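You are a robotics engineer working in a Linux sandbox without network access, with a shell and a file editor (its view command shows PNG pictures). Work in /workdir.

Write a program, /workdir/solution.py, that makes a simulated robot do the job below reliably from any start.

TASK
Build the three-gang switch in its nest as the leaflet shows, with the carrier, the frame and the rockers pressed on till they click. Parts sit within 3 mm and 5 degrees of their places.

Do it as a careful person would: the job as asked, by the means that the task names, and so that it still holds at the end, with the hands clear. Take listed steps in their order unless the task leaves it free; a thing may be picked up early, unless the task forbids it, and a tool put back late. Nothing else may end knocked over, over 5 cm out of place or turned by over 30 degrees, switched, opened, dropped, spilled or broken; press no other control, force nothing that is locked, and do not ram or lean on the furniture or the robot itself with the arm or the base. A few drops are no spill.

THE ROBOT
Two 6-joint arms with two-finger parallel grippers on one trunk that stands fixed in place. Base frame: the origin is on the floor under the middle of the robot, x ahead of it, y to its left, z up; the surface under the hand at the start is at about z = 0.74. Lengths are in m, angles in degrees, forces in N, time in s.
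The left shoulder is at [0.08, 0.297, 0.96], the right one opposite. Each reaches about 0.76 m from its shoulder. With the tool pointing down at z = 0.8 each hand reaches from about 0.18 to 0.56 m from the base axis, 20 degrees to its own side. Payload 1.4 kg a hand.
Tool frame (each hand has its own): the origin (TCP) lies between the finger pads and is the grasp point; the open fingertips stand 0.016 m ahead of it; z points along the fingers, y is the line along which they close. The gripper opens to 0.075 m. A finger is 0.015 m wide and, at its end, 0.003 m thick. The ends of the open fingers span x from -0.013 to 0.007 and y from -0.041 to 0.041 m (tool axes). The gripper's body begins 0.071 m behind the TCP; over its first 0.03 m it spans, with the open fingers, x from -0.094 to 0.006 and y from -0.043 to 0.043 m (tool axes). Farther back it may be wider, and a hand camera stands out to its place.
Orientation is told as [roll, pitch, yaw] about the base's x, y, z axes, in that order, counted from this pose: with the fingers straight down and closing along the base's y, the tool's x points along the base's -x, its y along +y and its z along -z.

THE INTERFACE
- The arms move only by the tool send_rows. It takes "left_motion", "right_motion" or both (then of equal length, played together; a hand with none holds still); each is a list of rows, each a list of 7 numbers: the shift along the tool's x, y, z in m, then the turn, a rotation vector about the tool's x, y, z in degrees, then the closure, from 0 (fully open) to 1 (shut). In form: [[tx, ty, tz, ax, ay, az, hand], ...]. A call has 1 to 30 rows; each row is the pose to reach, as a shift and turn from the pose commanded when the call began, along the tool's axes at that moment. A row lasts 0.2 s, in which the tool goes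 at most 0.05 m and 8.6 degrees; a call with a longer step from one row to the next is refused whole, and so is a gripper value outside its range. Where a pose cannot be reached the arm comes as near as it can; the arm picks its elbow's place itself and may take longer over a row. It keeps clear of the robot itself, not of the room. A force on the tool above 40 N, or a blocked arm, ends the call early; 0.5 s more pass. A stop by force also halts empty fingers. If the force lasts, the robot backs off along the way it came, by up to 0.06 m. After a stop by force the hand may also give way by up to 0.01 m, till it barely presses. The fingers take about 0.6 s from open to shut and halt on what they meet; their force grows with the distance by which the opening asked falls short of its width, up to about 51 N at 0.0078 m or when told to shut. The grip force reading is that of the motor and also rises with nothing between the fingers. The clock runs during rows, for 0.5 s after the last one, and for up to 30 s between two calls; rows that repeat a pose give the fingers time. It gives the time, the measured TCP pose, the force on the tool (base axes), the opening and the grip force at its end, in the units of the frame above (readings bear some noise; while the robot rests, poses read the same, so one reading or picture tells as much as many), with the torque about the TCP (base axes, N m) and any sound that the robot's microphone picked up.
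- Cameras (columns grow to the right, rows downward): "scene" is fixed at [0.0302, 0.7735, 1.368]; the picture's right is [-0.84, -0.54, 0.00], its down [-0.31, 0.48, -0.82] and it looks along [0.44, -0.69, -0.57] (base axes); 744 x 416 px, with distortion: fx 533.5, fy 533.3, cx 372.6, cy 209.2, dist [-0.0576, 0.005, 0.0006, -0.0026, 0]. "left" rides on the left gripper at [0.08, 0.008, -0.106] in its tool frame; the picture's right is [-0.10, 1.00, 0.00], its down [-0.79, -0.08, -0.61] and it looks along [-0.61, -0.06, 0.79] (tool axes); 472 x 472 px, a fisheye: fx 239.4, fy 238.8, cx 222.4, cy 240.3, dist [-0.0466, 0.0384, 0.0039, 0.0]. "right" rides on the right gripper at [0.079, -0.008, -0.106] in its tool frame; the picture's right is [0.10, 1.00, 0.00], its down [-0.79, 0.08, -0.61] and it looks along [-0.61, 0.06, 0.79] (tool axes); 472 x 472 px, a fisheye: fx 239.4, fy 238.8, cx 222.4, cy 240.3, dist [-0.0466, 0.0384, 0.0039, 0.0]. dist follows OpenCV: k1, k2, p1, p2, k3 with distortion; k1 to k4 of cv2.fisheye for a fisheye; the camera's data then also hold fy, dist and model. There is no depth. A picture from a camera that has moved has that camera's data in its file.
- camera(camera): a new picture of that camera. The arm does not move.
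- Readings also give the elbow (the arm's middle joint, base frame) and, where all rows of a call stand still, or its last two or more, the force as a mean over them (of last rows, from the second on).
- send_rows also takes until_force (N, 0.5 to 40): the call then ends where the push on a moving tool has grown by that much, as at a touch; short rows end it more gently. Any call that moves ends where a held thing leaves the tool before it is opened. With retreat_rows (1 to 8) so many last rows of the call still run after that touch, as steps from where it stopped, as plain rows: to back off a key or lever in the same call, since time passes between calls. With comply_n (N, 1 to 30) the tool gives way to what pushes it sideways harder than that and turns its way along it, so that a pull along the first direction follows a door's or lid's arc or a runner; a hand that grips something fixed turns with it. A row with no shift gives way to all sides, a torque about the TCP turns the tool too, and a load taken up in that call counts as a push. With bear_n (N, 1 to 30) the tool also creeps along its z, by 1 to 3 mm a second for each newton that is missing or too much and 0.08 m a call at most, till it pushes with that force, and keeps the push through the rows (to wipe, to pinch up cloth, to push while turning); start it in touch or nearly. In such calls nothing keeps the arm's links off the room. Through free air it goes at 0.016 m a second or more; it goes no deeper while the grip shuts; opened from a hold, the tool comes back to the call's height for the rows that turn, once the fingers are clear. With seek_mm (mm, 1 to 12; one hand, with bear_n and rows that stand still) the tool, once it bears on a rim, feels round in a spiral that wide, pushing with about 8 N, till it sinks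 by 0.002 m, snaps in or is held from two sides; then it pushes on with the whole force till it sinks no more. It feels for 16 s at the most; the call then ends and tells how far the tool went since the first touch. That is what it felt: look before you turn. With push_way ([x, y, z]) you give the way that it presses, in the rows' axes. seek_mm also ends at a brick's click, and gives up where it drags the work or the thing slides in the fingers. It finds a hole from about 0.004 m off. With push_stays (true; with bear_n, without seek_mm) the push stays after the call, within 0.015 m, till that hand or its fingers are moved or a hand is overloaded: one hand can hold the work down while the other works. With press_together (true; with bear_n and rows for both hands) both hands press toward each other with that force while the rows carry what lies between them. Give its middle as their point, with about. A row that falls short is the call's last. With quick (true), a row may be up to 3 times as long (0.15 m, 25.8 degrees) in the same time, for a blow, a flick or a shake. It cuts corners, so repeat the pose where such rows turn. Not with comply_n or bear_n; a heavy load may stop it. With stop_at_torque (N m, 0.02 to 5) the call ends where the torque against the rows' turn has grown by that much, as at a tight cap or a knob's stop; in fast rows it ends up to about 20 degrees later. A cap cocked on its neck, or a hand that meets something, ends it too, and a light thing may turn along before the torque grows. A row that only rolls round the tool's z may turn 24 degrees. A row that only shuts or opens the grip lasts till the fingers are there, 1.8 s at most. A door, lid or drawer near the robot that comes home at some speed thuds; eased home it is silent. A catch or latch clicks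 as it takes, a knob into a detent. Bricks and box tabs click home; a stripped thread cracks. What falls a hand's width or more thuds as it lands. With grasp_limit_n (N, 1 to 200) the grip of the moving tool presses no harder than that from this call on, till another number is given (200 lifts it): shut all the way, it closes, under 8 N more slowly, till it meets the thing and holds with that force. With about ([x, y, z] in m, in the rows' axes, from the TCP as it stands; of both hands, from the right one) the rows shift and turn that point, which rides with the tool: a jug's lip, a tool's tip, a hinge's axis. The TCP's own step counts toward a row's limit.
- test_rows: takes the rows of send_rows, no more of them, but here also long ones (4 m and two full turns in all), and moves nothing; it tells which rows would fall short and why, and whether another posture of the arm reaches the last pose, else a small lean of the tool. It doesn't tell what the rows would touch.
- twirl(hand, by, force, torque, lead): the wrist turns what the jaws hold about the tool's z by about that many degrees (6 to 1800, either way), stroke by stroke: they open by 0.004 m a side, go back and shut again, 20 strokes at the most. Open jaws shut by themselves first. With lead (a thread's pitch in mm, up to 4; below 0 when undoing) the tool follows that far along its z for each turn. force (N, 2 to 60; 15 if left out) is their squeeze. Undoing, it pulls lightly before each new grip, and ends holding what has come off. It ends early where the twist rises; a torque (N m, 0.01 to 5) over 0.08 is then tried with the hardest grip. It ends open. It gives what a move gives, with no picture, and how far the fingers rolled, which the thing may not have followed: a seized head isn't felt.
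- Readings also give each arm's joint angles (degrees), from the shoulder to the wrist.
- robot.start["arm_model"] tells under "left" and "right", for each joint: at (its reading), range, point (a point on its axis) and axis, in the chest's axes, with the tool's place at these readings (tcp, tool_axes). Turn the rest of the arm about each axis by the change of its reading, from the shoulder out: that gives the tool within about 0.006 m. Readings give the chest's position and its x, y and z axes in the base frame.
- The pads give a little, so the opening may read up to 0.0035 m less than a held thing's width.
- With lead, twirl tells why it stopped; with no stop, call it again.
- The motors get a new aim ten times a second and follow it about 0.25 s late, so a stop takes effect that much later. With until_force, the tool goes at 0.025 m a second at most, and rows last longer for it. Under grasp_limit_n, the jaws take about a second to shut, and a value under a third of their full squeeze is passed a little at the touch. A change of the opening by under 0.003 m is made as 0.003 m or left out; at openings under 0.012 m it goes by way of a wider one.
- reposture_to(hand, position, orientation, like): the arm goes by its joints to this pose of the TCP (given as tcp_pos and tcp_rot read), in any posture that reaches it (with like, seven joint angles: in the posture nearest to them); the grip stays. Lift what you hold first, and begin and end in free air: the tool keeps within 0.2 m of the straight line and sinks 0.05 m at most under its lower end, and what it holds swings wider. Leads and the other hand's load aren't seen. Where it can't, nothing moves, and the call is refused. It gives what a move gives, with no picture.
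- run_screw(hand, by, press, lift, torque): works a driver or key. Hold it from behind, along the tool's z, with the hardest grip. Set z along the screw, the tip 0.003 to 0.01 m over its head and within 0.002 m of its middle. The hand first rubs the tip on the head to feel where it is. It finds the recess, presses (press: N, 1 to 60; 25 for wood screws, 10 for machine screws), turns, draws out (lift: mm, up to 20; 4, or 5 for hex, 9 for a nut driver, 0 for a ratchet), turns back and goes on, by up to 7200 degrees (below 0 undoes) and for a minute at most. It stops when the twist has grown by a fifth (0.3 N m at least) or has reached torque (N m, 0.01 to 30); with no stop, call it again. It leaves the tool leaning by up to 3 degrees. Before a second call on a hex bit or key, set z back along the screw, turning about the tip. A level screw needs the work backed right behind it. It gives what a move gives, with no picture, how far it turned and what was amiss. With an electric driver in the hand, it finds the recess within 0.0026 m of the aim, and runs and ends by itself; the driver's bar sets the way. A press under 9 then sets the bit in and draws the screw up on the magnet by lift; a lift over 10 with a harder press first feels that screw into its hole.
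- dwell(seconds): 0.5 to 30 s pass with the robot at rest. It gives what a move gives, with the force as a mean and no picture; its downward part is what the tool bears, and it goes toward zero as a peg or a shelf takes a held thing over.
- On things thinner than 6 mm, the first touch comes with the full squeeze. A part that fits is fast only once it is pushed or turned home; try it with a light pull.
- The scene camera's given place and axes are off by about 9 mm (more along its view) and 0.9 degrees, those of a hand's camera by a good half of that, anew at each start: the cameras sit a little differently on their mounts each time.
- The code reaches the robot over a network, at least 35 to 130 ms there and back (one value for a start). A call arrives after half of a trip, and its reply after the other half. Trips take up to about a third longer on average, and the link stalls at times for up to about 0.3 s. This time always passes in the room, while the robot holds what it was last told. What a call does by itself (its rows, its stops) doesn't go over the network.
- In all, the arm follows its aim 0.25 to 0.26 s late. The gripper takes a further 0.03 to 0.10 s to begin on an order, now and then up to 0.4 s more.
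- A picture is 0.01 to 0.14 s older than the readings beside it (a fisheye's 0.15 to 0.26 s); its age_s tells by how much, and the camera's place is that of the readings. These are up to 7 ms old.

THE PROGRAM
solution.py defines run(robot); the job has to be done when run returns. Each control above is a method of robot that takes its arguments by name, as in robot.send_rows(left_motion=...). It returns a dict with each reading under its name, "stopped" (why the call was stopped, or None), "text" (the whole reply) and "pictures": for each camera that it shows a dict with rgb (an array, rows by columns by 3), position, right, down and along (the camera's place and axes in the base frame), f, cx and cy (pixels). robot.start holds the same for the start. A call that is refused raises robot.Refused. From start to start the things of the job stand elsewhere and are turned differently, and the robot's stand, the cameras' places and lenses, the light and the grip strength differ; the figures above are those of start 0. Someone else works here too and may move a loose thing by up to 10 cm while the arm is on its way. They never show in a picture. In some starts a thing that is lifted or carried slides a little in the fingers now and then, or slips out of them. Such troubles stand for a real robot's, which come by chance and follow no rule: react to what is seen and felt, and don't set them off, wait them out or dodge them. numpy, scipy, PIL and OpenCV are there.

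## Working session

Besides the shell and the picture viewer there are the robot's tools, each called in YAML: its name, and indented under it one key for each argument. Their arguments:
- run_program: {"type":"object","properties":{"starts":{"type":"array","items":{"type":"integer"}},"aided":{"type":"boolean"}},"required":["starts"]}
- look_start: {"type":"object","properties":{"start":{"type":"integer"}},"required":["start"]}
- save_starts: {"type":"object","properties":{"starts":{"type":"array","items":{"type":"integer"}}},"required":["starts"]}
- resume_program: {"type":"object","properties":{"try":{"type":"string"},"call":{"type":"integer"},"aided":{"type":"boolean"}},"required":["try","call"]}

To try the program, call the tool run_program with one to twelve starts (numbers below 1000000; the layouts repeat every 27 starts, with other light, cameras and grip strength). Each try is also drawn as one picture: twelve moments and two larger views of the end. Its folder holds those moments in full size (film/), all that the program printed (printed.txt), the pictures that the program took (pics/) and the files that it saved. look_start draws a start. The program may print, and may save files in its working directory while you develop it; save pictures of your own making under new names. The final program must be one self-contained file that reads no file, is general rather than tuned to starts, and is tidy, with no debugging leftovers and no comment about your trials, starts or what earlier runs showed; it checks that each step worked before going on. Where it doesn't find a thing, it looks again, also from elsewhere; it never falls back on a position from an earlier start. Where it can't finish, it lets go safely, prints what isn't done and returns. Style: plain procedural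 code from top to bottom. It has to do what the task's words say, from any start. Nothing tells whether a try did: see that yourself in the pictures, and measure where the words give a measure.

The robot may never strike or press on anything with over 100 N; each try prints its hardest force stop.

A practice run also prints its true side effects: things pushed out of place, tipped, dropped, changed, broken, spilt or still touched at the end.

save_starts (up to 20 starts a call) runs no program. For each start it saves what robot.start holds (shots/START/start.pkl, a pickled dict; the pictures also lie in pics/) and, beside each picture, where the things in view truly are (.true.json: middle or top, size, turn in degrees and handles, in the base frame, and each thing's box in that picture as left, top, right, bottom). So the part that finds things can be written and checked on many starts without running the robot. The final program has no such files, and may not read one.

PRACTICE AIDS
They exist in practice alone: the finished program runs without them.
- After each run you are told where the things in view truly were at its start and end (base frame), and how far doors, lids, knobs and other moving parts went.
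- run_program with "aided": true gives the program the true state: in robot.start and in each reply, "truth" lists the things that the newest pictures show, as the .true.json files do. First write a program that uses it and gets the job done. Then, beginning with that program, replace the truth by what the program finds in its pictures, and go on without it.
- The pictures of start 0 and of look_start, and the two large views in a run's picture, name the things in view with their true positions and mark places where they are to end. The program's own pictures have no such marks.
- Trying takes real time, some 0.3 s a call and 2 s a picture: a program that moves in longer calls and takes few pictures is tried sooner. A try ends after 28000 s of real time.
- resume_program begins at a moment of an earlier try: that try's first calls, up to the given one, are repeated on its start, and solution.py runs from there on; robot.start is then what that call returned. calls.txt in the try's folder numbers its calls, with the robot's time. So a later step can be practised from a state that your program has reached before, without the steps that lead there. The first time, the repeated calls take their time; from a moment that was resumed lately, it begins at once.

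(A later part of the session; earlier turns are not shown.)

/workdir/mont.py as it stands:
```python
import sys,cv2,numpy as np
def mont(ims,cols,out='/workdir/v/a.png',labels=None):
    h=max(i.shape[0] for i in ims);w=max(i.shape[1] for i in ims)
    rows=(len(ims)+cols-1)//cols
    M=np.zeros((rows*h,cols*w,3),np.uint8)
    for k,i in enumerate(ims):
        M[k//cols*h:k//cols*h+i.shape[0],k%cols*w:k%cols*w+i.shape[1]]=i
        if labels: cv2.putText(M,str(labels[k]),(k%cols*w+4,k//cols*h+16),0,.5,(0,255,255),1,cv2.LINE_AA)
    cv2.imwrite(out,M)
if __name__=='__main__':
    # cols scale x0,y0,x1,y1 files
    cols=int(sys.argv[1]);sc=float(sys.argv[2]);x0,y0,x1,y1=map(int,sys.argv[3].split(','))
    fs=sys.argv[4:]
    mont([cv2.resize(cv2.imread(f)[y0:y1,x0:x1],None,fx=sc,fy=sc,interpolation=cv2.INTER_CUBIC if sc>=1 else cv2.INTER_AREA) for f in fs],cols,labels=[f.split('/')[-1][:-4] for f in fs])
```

View /workdir/v/a.png

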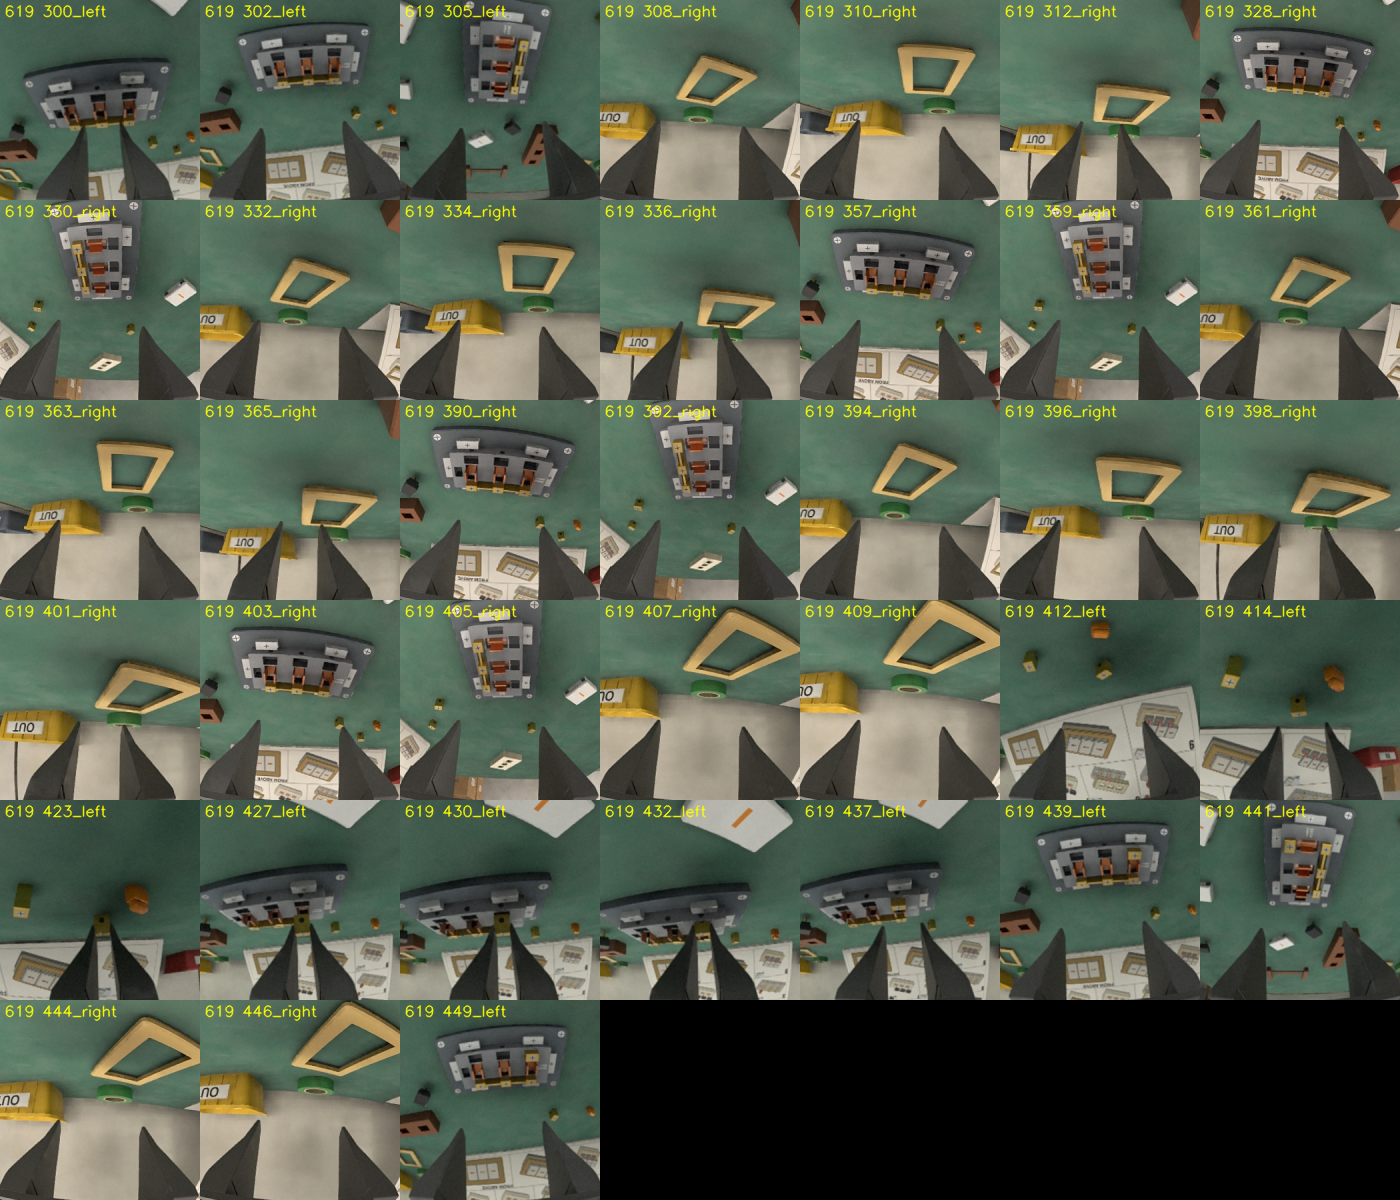

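run_program:
  starts: [624,625,626,627,655,629,630,631]

```text
start 624: the program ran to its end; ended at 2107 s after 835 calls; force stops 0; side effects: none; picture: runs/075_start624/film.png
truly, at the start (base frame, m): common bar middle [0.637, 0.178, 0.749], turned 55.0 degrees; neon lamp block middle [0.401, 0.364, 0.749], turned -104.0 degrees; screw terminal middle [0.701, 0.189, 0.749], turned -71.0 degrees; seesaw contact middle [0.28, 0.157, 0.749], turned -72.0 degrees; plunger toggle middle [0.402, 0.053, 0.753], turned -6.0 degrees; screw terminal middle [0.588, 0.18, 0.749], turned -103.0 degrees; seesaw contact middle [0.29, 0.272, 0.749], turned 16.0 degrees; plunger toggle middle [0.398, 0.174, 0.753], turned -80.0 degrees; screw terminal middle [0.646, 0.113, 0.749], turned -33.0 degrees; seesaw contact middle [0.507, 0.266, 0.749], turned 78.0 degrees; plunger toggle middle [0.552, -0.019, 0.753], turned -6.0 degrees; toggle carrier middle [0.674, 0.531, 0.749], turned -62.0 degrees; gold frame middle [0.545, -0.348, 0.751], turned 162.0 degrees; white rocker middle [0.697, -0.122, 0.746], turned 105.0 degrees; white rocker middle [0.335, -0.108, 0.746], turned -124.0 degrees; white rocker middle [0.511, -0.364, 0.746], turned -160.0 degrees
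truly, at the end (base frame, m): toggle carrier middle [0.518, 0.13, 0.769], turned -90.0 degrees; gold frame middle [0.518, 0.13, 0.779], turned -90.0 degrees; white rocker middle [0.518, 0.16, 0.786], turned 90.0 degrees; white rocker middle [0.518, 0.13, 0.786], turned -90.0 degrees; white rocker middle [0.517, 0.1, 0.786], turned 90.0 degrees; frame rest middle [0.508, -0.22, 0.747], turned -90.0 degrees; stripper plate middle [0.393, -0.82, 0.746], turned -93.0 degrees; guide pillar middle [0.568, -0.76, 0.801], turned -90.0 degrees; switch housing middle [0.518, 0.13, 0.757], turned -90.0 degrees
The switch is built.

start 625: the program ran to its end; ended at 2040 s after 815 calls; force stops 0; side effects: none; picture: runs/075_start625/film.png
truly, at the start (base frame, m): common bar middle [0.449, 0.249, 0.749], turned 148.0 degrees; neon lamp block middle [0.636, 0.212, 0.749], turned 53.0 degrees; screw terminal middle [0.51, -0.217, 0.749], turned 179.0 degrees; seesaw contact middle [0.684, 0.173, 0.749], turned -12.0 degrees; plunger toggle middle [0.685, -0.286, 0.753], turned -141.0 degrees; screw terminal middle [0.339, 0.274, 0.749], turned 77.0 degrees; seesaw contact middle [0.453, 0.192, 0.749], turned 129.0 degrees; plunger toggle middle [0.701, -0.24, 0.753], turned 26.0 degrees; screw terminal middle [0.685, 0.209, 0.749], turned -57.0 degrees; seesaw contact middle [0.406, 0.128, 0.749], turned 93.0 degrees; plunger toggle middle [0.446, -0.129, 0.753], turned -16.0 degrees; toggle carrier middle [0.553, 0.289, 0.749], turned 69.0 degrees; gold frame middle [0.293, -0.22, 0.744], turned 39.0 degrees; white rocker middle [0.375, 0.054, 0.746], turned 119.0 degrees; white rocker middle [0.584, 0.159, 0.746], turned 61.0 degrees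; white rocker middle [0.324, -0.02, 0.746], turned 35.0 degrees
truly, at the end (base frame, m): toggle carrier middle [0.518, 0.03, 0.769], turned -90.0 degrees; gold frame middle [0.518, 0.03, 0.779], turned 90.0 degrees; white rocker middle [0.518, 0.0, 0.786], turned 90.0 degrees; white rocker middle [0.518, 0.06, 0.786], turned 90.0 degrees; white rocker middle [0.518, 0.03, 0.786], turned -89.0 degrees; frame rest middle [0.508, -0.32, 0.747], turned -90.0 degrees
The switch is built.

start 626: the program ran to its end; ended at 2032 s after 811 calls; force stops 0; side effects: none; picture: runs/075_start626/film.png
truly, at the start (base frame, m): common bar middle [0.626, 0.14, 0.749], turned -74.0 degrees; neon lamp block middle [0.416, 0.201, 0.749], turned -175.0 degrees; screw terminal middle [0.702, 0.143, 0.749], turned 141.0 degrees; seesaw contact middle [0.527, 0.245, 0.749], turned 101.0 degrees; plunger toggle middle [0.607, -0.371, 0.753], turned 168.0 degrees; screw terminal middle [0.648, 0.229, 0.749], turned -110.0 degrees; seesaw contact middle [0.49, 0.324, 0.749], turned -153.0 degrees; plunger toggle middle [0.709, -0.172, 0.753], turned 140.0 degrees; screw terminal middle [0.483, 0.53, 0.749], turned 138.0 degrees; seesaw contact middle [0.353, 0.303, 0.749], turned 84.0 degrees; plunger toggle middle [0.679, 0.002, 0.753], turned 76.0 degrees; toggle carrier middle [0.616, 0.386, 0.749], turned -138.0 degrees; gold frame middle [0.357, -0.08, 0.751], turned -81.0 degrees; white rocker middle [0.623, 0.058, 0.746], turned 1.0 degrees; white rocker middle [0.322, 0.104, 0.746], turned 69.0 degrees; white rocker middle [0.377, -0.069, 0.746], turned 151.0 degrees
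truly, at the end (base frame, m): toggle carrier middle [0.518, 0.08, 0.769], turned 90.0 degrees; gold frame middle [0.518, 0.08, 0.779], turned -90.0 degrees; white rocker middle [0.517, 0.11, 0.786], turned -88.0 degrees; white rocker middle [0.518, 0.08, 0.786], turned 90.0 degrees; white rocker middle [0.518, 0.05, 0.786], turned 89.0 degrees; frame rest middle [0.508, -0.27, 0.747], turned -90.0 degrees
The switch is built.

start 627: the program ran to its end; ended at 1711 s after 690 calls; force stops 0; side effects: none; picture: runs/075_start627/film.png
truly, at the start (base frame, m): common bar middle [0.324, 0.401, 0.749], turned -30.0 degrees; neon lamp block middle [0.516, 0.197, 0.749], turned -120.0 degrees; screw terminal middle [0.452, 0.324, 0.749], turned -139.0 degrees; seesaw contact middle [0.452, -0.038, 0.749], turned 174.0 degrees; plunger toggle middle [0.53, -0.05, 0.753], turned 41.0 degrees; screw terminal middle [0.344, 0.133, 0.749], turned 170.0 degrees; seesaw contact middle [0.521, 0.255, 0.749], turned 124.0 degrees; plunger toggle middle [0.658, -0.251, 0.753], turned 87.0 degrees; screw terminal middle [0.602, 0.172, 0.749], turned 112.0 degrees; seesaw contact middle [0.477, 0.193, 0.749], turned 68.0 degrees; plunger toggle middle [0.466, -0.118, 0.753], turned 109.0 degrees; toggle carrier middle [0.48, 0.489, 0.749], turned 155.0 degrees; gold frame middle [0.342, 0.035, 0.75], turned -22.0 degrees; white rocker middle [0.353, -0.101, 0.746], turned 128.0 degrees; white rocker middle [0.432, -0.375, 0.746], turned 55.0 degrees; white rocker middle [0.345, 0.028, 0.746], turned 107.0 degrees
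truly, at the end (base frame, m): toggle carrier middle [0.518, 0.08, 0.769], turned 90.0 degrees; gold frame middle [0.518, 0.08, 0.779], turned -90.0 degrees; white rocker middle [0.518, 0.08, 0.786], turned 88.0 degrees; white rocker middle [0.517, 0.05, 0.786], turned 89.0 degrees; white rocker middle [0.518, 0.11, 0.786], turned 90.0 degrees; frame rest middle [0.508, -0.27, 0.747], turned -90.0 degrees
The switch is built.

start 655: the program ran to its end; ended at 1994 s after 768 calls; force stops 0; side effects: none; picture: runs/075_start655/film.png
truly, at the start (base frame, m): common bar middle [0.541, -0.176, 0.749], turned 13.0 degrees; neon lamp block middle [0.518, 0.325, 0.749], turned -22.0 degrees; screw terminal middle [0.568, 0.084, 0.749], turned 122.0 degrees; seesaw contact middle [0.487, 0.363, 0.749], turned 57.0 degrees; plunger toggle middle [0.348, -0.039, 0.753], turned 118.0 degrees; screw terminal middle [0.6, 0.28, 0.749], turned -100.0 degrees; seesaw contact middle [0.512, 0.208, 0.749], turned 93.0 degrees; plunger toggle middle [0.731, -0.028, 0.753], turned 124.0 degrees; screw terminal middle [0.669, 0.154, 0.749], turned -42.0 degrees; seesaw contact middle [0.602, 0.238, 0.749], turned -146.0 degrees; plunger toggle middle [0.395, -0.016, 0.753], turned 38.0 degrees; toggle carrier middle [0.521, 0.45, 0.749], turned -20.0 degrees; gold frame middle [0.56, -0.274, 0.744], turned -128.0 degrees; white rocker middle [0.475, -0.114, 0.746], turned 173.0 degrees; white rocker middle [0.434, 0.063, 0.746], turned -49.0 degrees; white rocker middle [0.494, 0.116, 0.746], turned 8.0 degrees
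truly, at the end (base frame, m): plunger toggle middle [0.567, -0.019, 0.773], turned 91.0 degrees; plunger toggle middle [0.567, -0.05, 0.773], turned -91.0 degrees; toggle carrier middle [0.568, -0.02, 0.769], turned 90.0 degrees; gold frame middle [0.568, -0.02, 0.779], turned -90.0 degrees; white rocker middle [0.568, -0.02, 0.786], turned -89.0 degrees; white rocker middle [0.568, -0.05, 0.786], turned -91.0 degrees; white rocker middle [0.567, 0.01, 0.786], turned 90.0 degrees; frame rest middle [0.558, -0.37, 0.747], turned -90.0 degrees
The switch is built.

start 629: the program ran to its end; ended at 1608 s after 656 calls; force stops 0; side effects: none; picture: runs/075_start629/film.png
truly, at the start (base frame, m): common bar middle [0.362, 0.323, 0.749], turned -127.0 degrees; neon lamp block middle [0.417, 0.297, 0.749], turned 34.0 degrees; screw terminal middle [0.702, 0.43, 0.749], turned 164.0 degrees; seesaw contact middle [0.423, 0.0, 0.749], turned -149.0 degrees; plunger toggle middle [0.463, 0.109, 0.753], turned -147.0 degrees; screw terminal middle [0.583, 0.27, 0.749], turned 53.0 degrees; seesaw contact middle [0.394, 0.07, 0.749], turned 135.0 degrees; plunger toggle middle [0.637, 0.159, 0.753], turned -150.0 degrees; screw terminal middle [0.361, 0.124, 0.749], turned -28.0 degrees; seesaw contact middle [0.537, 0.342, 0.749], turned -136.0 degrees; plunger toggle middle [0.431, -0.051, 0.753], turned -128.0 degrees; toggle carrier middle [0.549, 0.424, 0.749], turned 6.0 degrees; gold frame middle [0.523, -0.302, 0.752], turned -169.0 degrees; white rocker middle [0.58, 0.189, 0.746], turned 82.0 degrees; white rocker middle [0.506, 0.236, 0.746], turned -158.0 degrees; white rocker middle [0.334, 0.08, 0.746], turned -110.0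 degrees
truly, at the end (base frame, m): toggle carrier middle [0.518, 0.08, 0.769], turned -90.0 degrees; gold frame middle [0.518, 0.08, 0.779], turned -90.0 degrees; white rocker middle [0.518, 0.11, 0.786], turned 92.0 degrees; white rocker middle [0.517, 0.05, 0.786], turned 92.0 degrees; white rocker middle [0.518, 0.08, 0.786], turned -88.0 degrees; frame rest middle [0.427, -0.316, 0.747], turned -72.0 degrees
The switch is built.

start 630: the program ran to its end; ended at 1791 s after 702 calls; force stops 0; side effects: none; picture: runs/075_start630/film.png
truly, at the start (base frame, m): common bar middle [0.51, 0.555, 0.749], turned 119.0 degrees; neon lamp block middle [0.639, 0.235, 0.749], turned 142.0 degrees; screw terminal middle [0.593, 0.112, 0.749], turned -104.0 degrees; seesaw contact middle [0.407, 0.085, 0.749], turned 99.0 degrees; plunger toggle middle [0.427, 0.181, 0.753], turned 172.0 degrees; screw terminal middle [0.45, 0.045, 0.749], turned 5.0 degrees; seesaw contact middle [0.363, 0.142, 0.749], turned -15.0 degrees; plunger toggle middle [0.502, -0.143, 0.753], turned -117.0 degrees; screw terminal middle [0.514, 0.352, 0.749], turned -156.0 degrees; seesaw contact middle [0.299, 0.214, 0.749], turned -106.0 degrees; plunger toggle middle [0.603, -0.188, 0.753], turned 110.0 degrees; toggle carrier middle [0.371, 0.387, 0.749], turned -65.0 degrees; gold frame middle [0.372, -0.108, 0.744], turned 64.0 degrees; white rocker middle [0.64, 0.297, 0.746], turned -151.0 degrees; white rocker middle [0.657, 0.139, 0.746], turned -85.0 degrees; white rocker middle [0.535, -0.038, 0.746], turned -136.0 degrees
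truly, at the end (base frame, m): toggle carrier middle [0.518, 0.13, 0.769], turned -90.0 degrees; gold frame middle [0.518, 0.13, 0.779], turned 90.0 degrees; white rocker middle [0.518, 0.1, 0.786], turned 91.0 degrees; white rocker middle [0.517, 0.16, 0.786], turned -92.0 degrees; white rocker middle [0.518, 0.13, 0.786], turned 90.0 degrees; frame rest middle [0.508, -0.22, 0.747], turned -90.0 degrees; switch housing middle [0.518, 0.13, 0.757], turned -90.0 degrees; stripper plate middle [0.393, -0.82, 0.746], turned -93.0 degrees; guide pillar middle [0.568, -0.76, 0.801], turned -90.0 degrees
The switch is built.

start 631: the program ran to its end; ended at 1894 s after 746 calls; force stops 0; side effects: none; picture: runs/075_start631/film.png
truly, at the start (base frame, m): common bar middle [0.527, 0.095, 0.749], turned 73.0 degrees; neon lamp block middle [0.646, 0.279, 0.749], turned 164.0 degrees; screw terminal middle [0.588, 0.291, 0.749], turned -17.0 degrees; seesaw contact middle [0.351, -0.134, 0.749], turned 30.0 degrees; plunger toggle middle [0.376, -0.069, 0.753], turned 161.0 degrees; screw terminal middle [0.5, 0.261, 0.749], turned 109.0 degrees; seesaw contact middle [0.479, 0.042, 0.749], turned 30.0 degrees; plunger toggle middle [0.393, -0.257, 0.753], turned 139.0 degrees; screw terminal middle [0.597, 0.067, 0.749], turned 168.0 degrees; seesaw contact middle [0.385, 0.176, 0.749], turned -59.0 degrees; plunger toggle middle [0.539, -0.187, 0.753], turned 156.0 degrees; toggle carrier middle [0.663, 0.129, 0.749], turned -99.0 degrees; gold frame middle [0.559, -0.489, 0.752], turned -106.0 degrees; white rocker middle [0.682, -0.041, 0.746], turned -41.0 degrees; white rocker middle [0.609, -0.079, 0.746], turned 127.0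 degrees; white rocker middle [0.471, -0.255, 0.746], turned 69.0 degrees
truly, at the end (base frame, m): neon lamp block middle [0.517, -0.115, 0.763], turned -90.0 degrees; seesaw contact middle [0.517, -0.07, 0.763], turned 89.0 degrees; plunger toggle middle [0.518, -0.101, 0.773], turned 91.0 degrees; seesaw contact middle [0.518, -0.04, 0.763], turned 90.0 degrees; plunger toggle middle [0.518, -0.07, 0.773], turned -89.0 degrees; seesaw contact middle [0.518, -0.1, 0.763], turned -90.0 degrees; plunger toggle middle [0.518, -0.04, 0.773], turned 91.0 degrees; toggle carrier middle [0.518, -0.07, 0.769], turned -90.0 degrees; gold frame middle [0.518, -0.07, 0.779], turned -90.0 degrees; white rocker middle [0.518, -0.04, 0.786], turned -89.0 degrees; white rocker middle [0.518, -0.1, 0.786], turned 92.0 degrees; white rocker middle [0.518, -0.07, 0.786], turned 91.0 degrees; frame rest middle [0.518, -0.432, 0.747], turned -97.0 degrees; toggle holder middle [0.618, -0.27, 0.751], turned -90.0 degrees
The switch is built.
```

```bash
cd /workdir; python chk.py 624,0.518,0.13 625,0.518,0.03 626,0.518,0.08 627,0.518,0.08; cp v/a.png v/b.png; python chk.py 655,0.568,-0.02 629,0.518,0.08 630,0.518,0.13 631,0.518,-0.07
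```

```text
624 26 13 18 [105, 160, 186, 213, 242, 295, 345, 377, 403, 456, 460, 465, 499, 531, 547, 579, 605, 632, 685, 701, 764, 779, 835, 851, 883, 897]
625 24 10 15 [39, 105, 137, 190, 216, 242, 297, 329, 358, 384, 412, 428, 457, 559, 649, 686, 702, 714, 771, 785, 817, 831, 862, 877]
626 28 14 20 [88, 105, 167, 193, 203, 212, 216, 252, 282, 314, 361, 390, 416, 443, 470, 486, 572, 622, 666, 691, 723, 737, 769, 783, 810, 825, 859, 872]
627 24 11 16 [88, 105, 138, 182, 222, 274, 315, 347, 372, 398, 425, 454, 470, 499, 536, 569, 596, 612, 638, 654, 681, 697, 733, 749]
655 27 14 20 [88, 105, 139, 170, 225, 268, 323, 332, 340, 345, 366, 400, 427, 480, 537, 553, 574, 612, 642, 668, 693, 710, 737, 764, 779, 813, 828]
629 23 10 15 [88, 105, 137, 164, 190, 216, 273, 302, 329, 357, 384, 401, 441, 474, 505, 563, 581, 610, 626, 658, 672, 698, 713]
630 22 9 14 [105, 149, 179, 207, 234, 264, 294, 323, 354, 381, 397, 426, 524, 550, 591, 607, 634, 650, 683, 699, 746, 762]
631 22 9 14 [105, 173, 207, 245, 276, 339, 369, 395, 443, 507, 525, 555, 581, 607, 635, 650, 700, 715, 744, 761, 789, 806]
```

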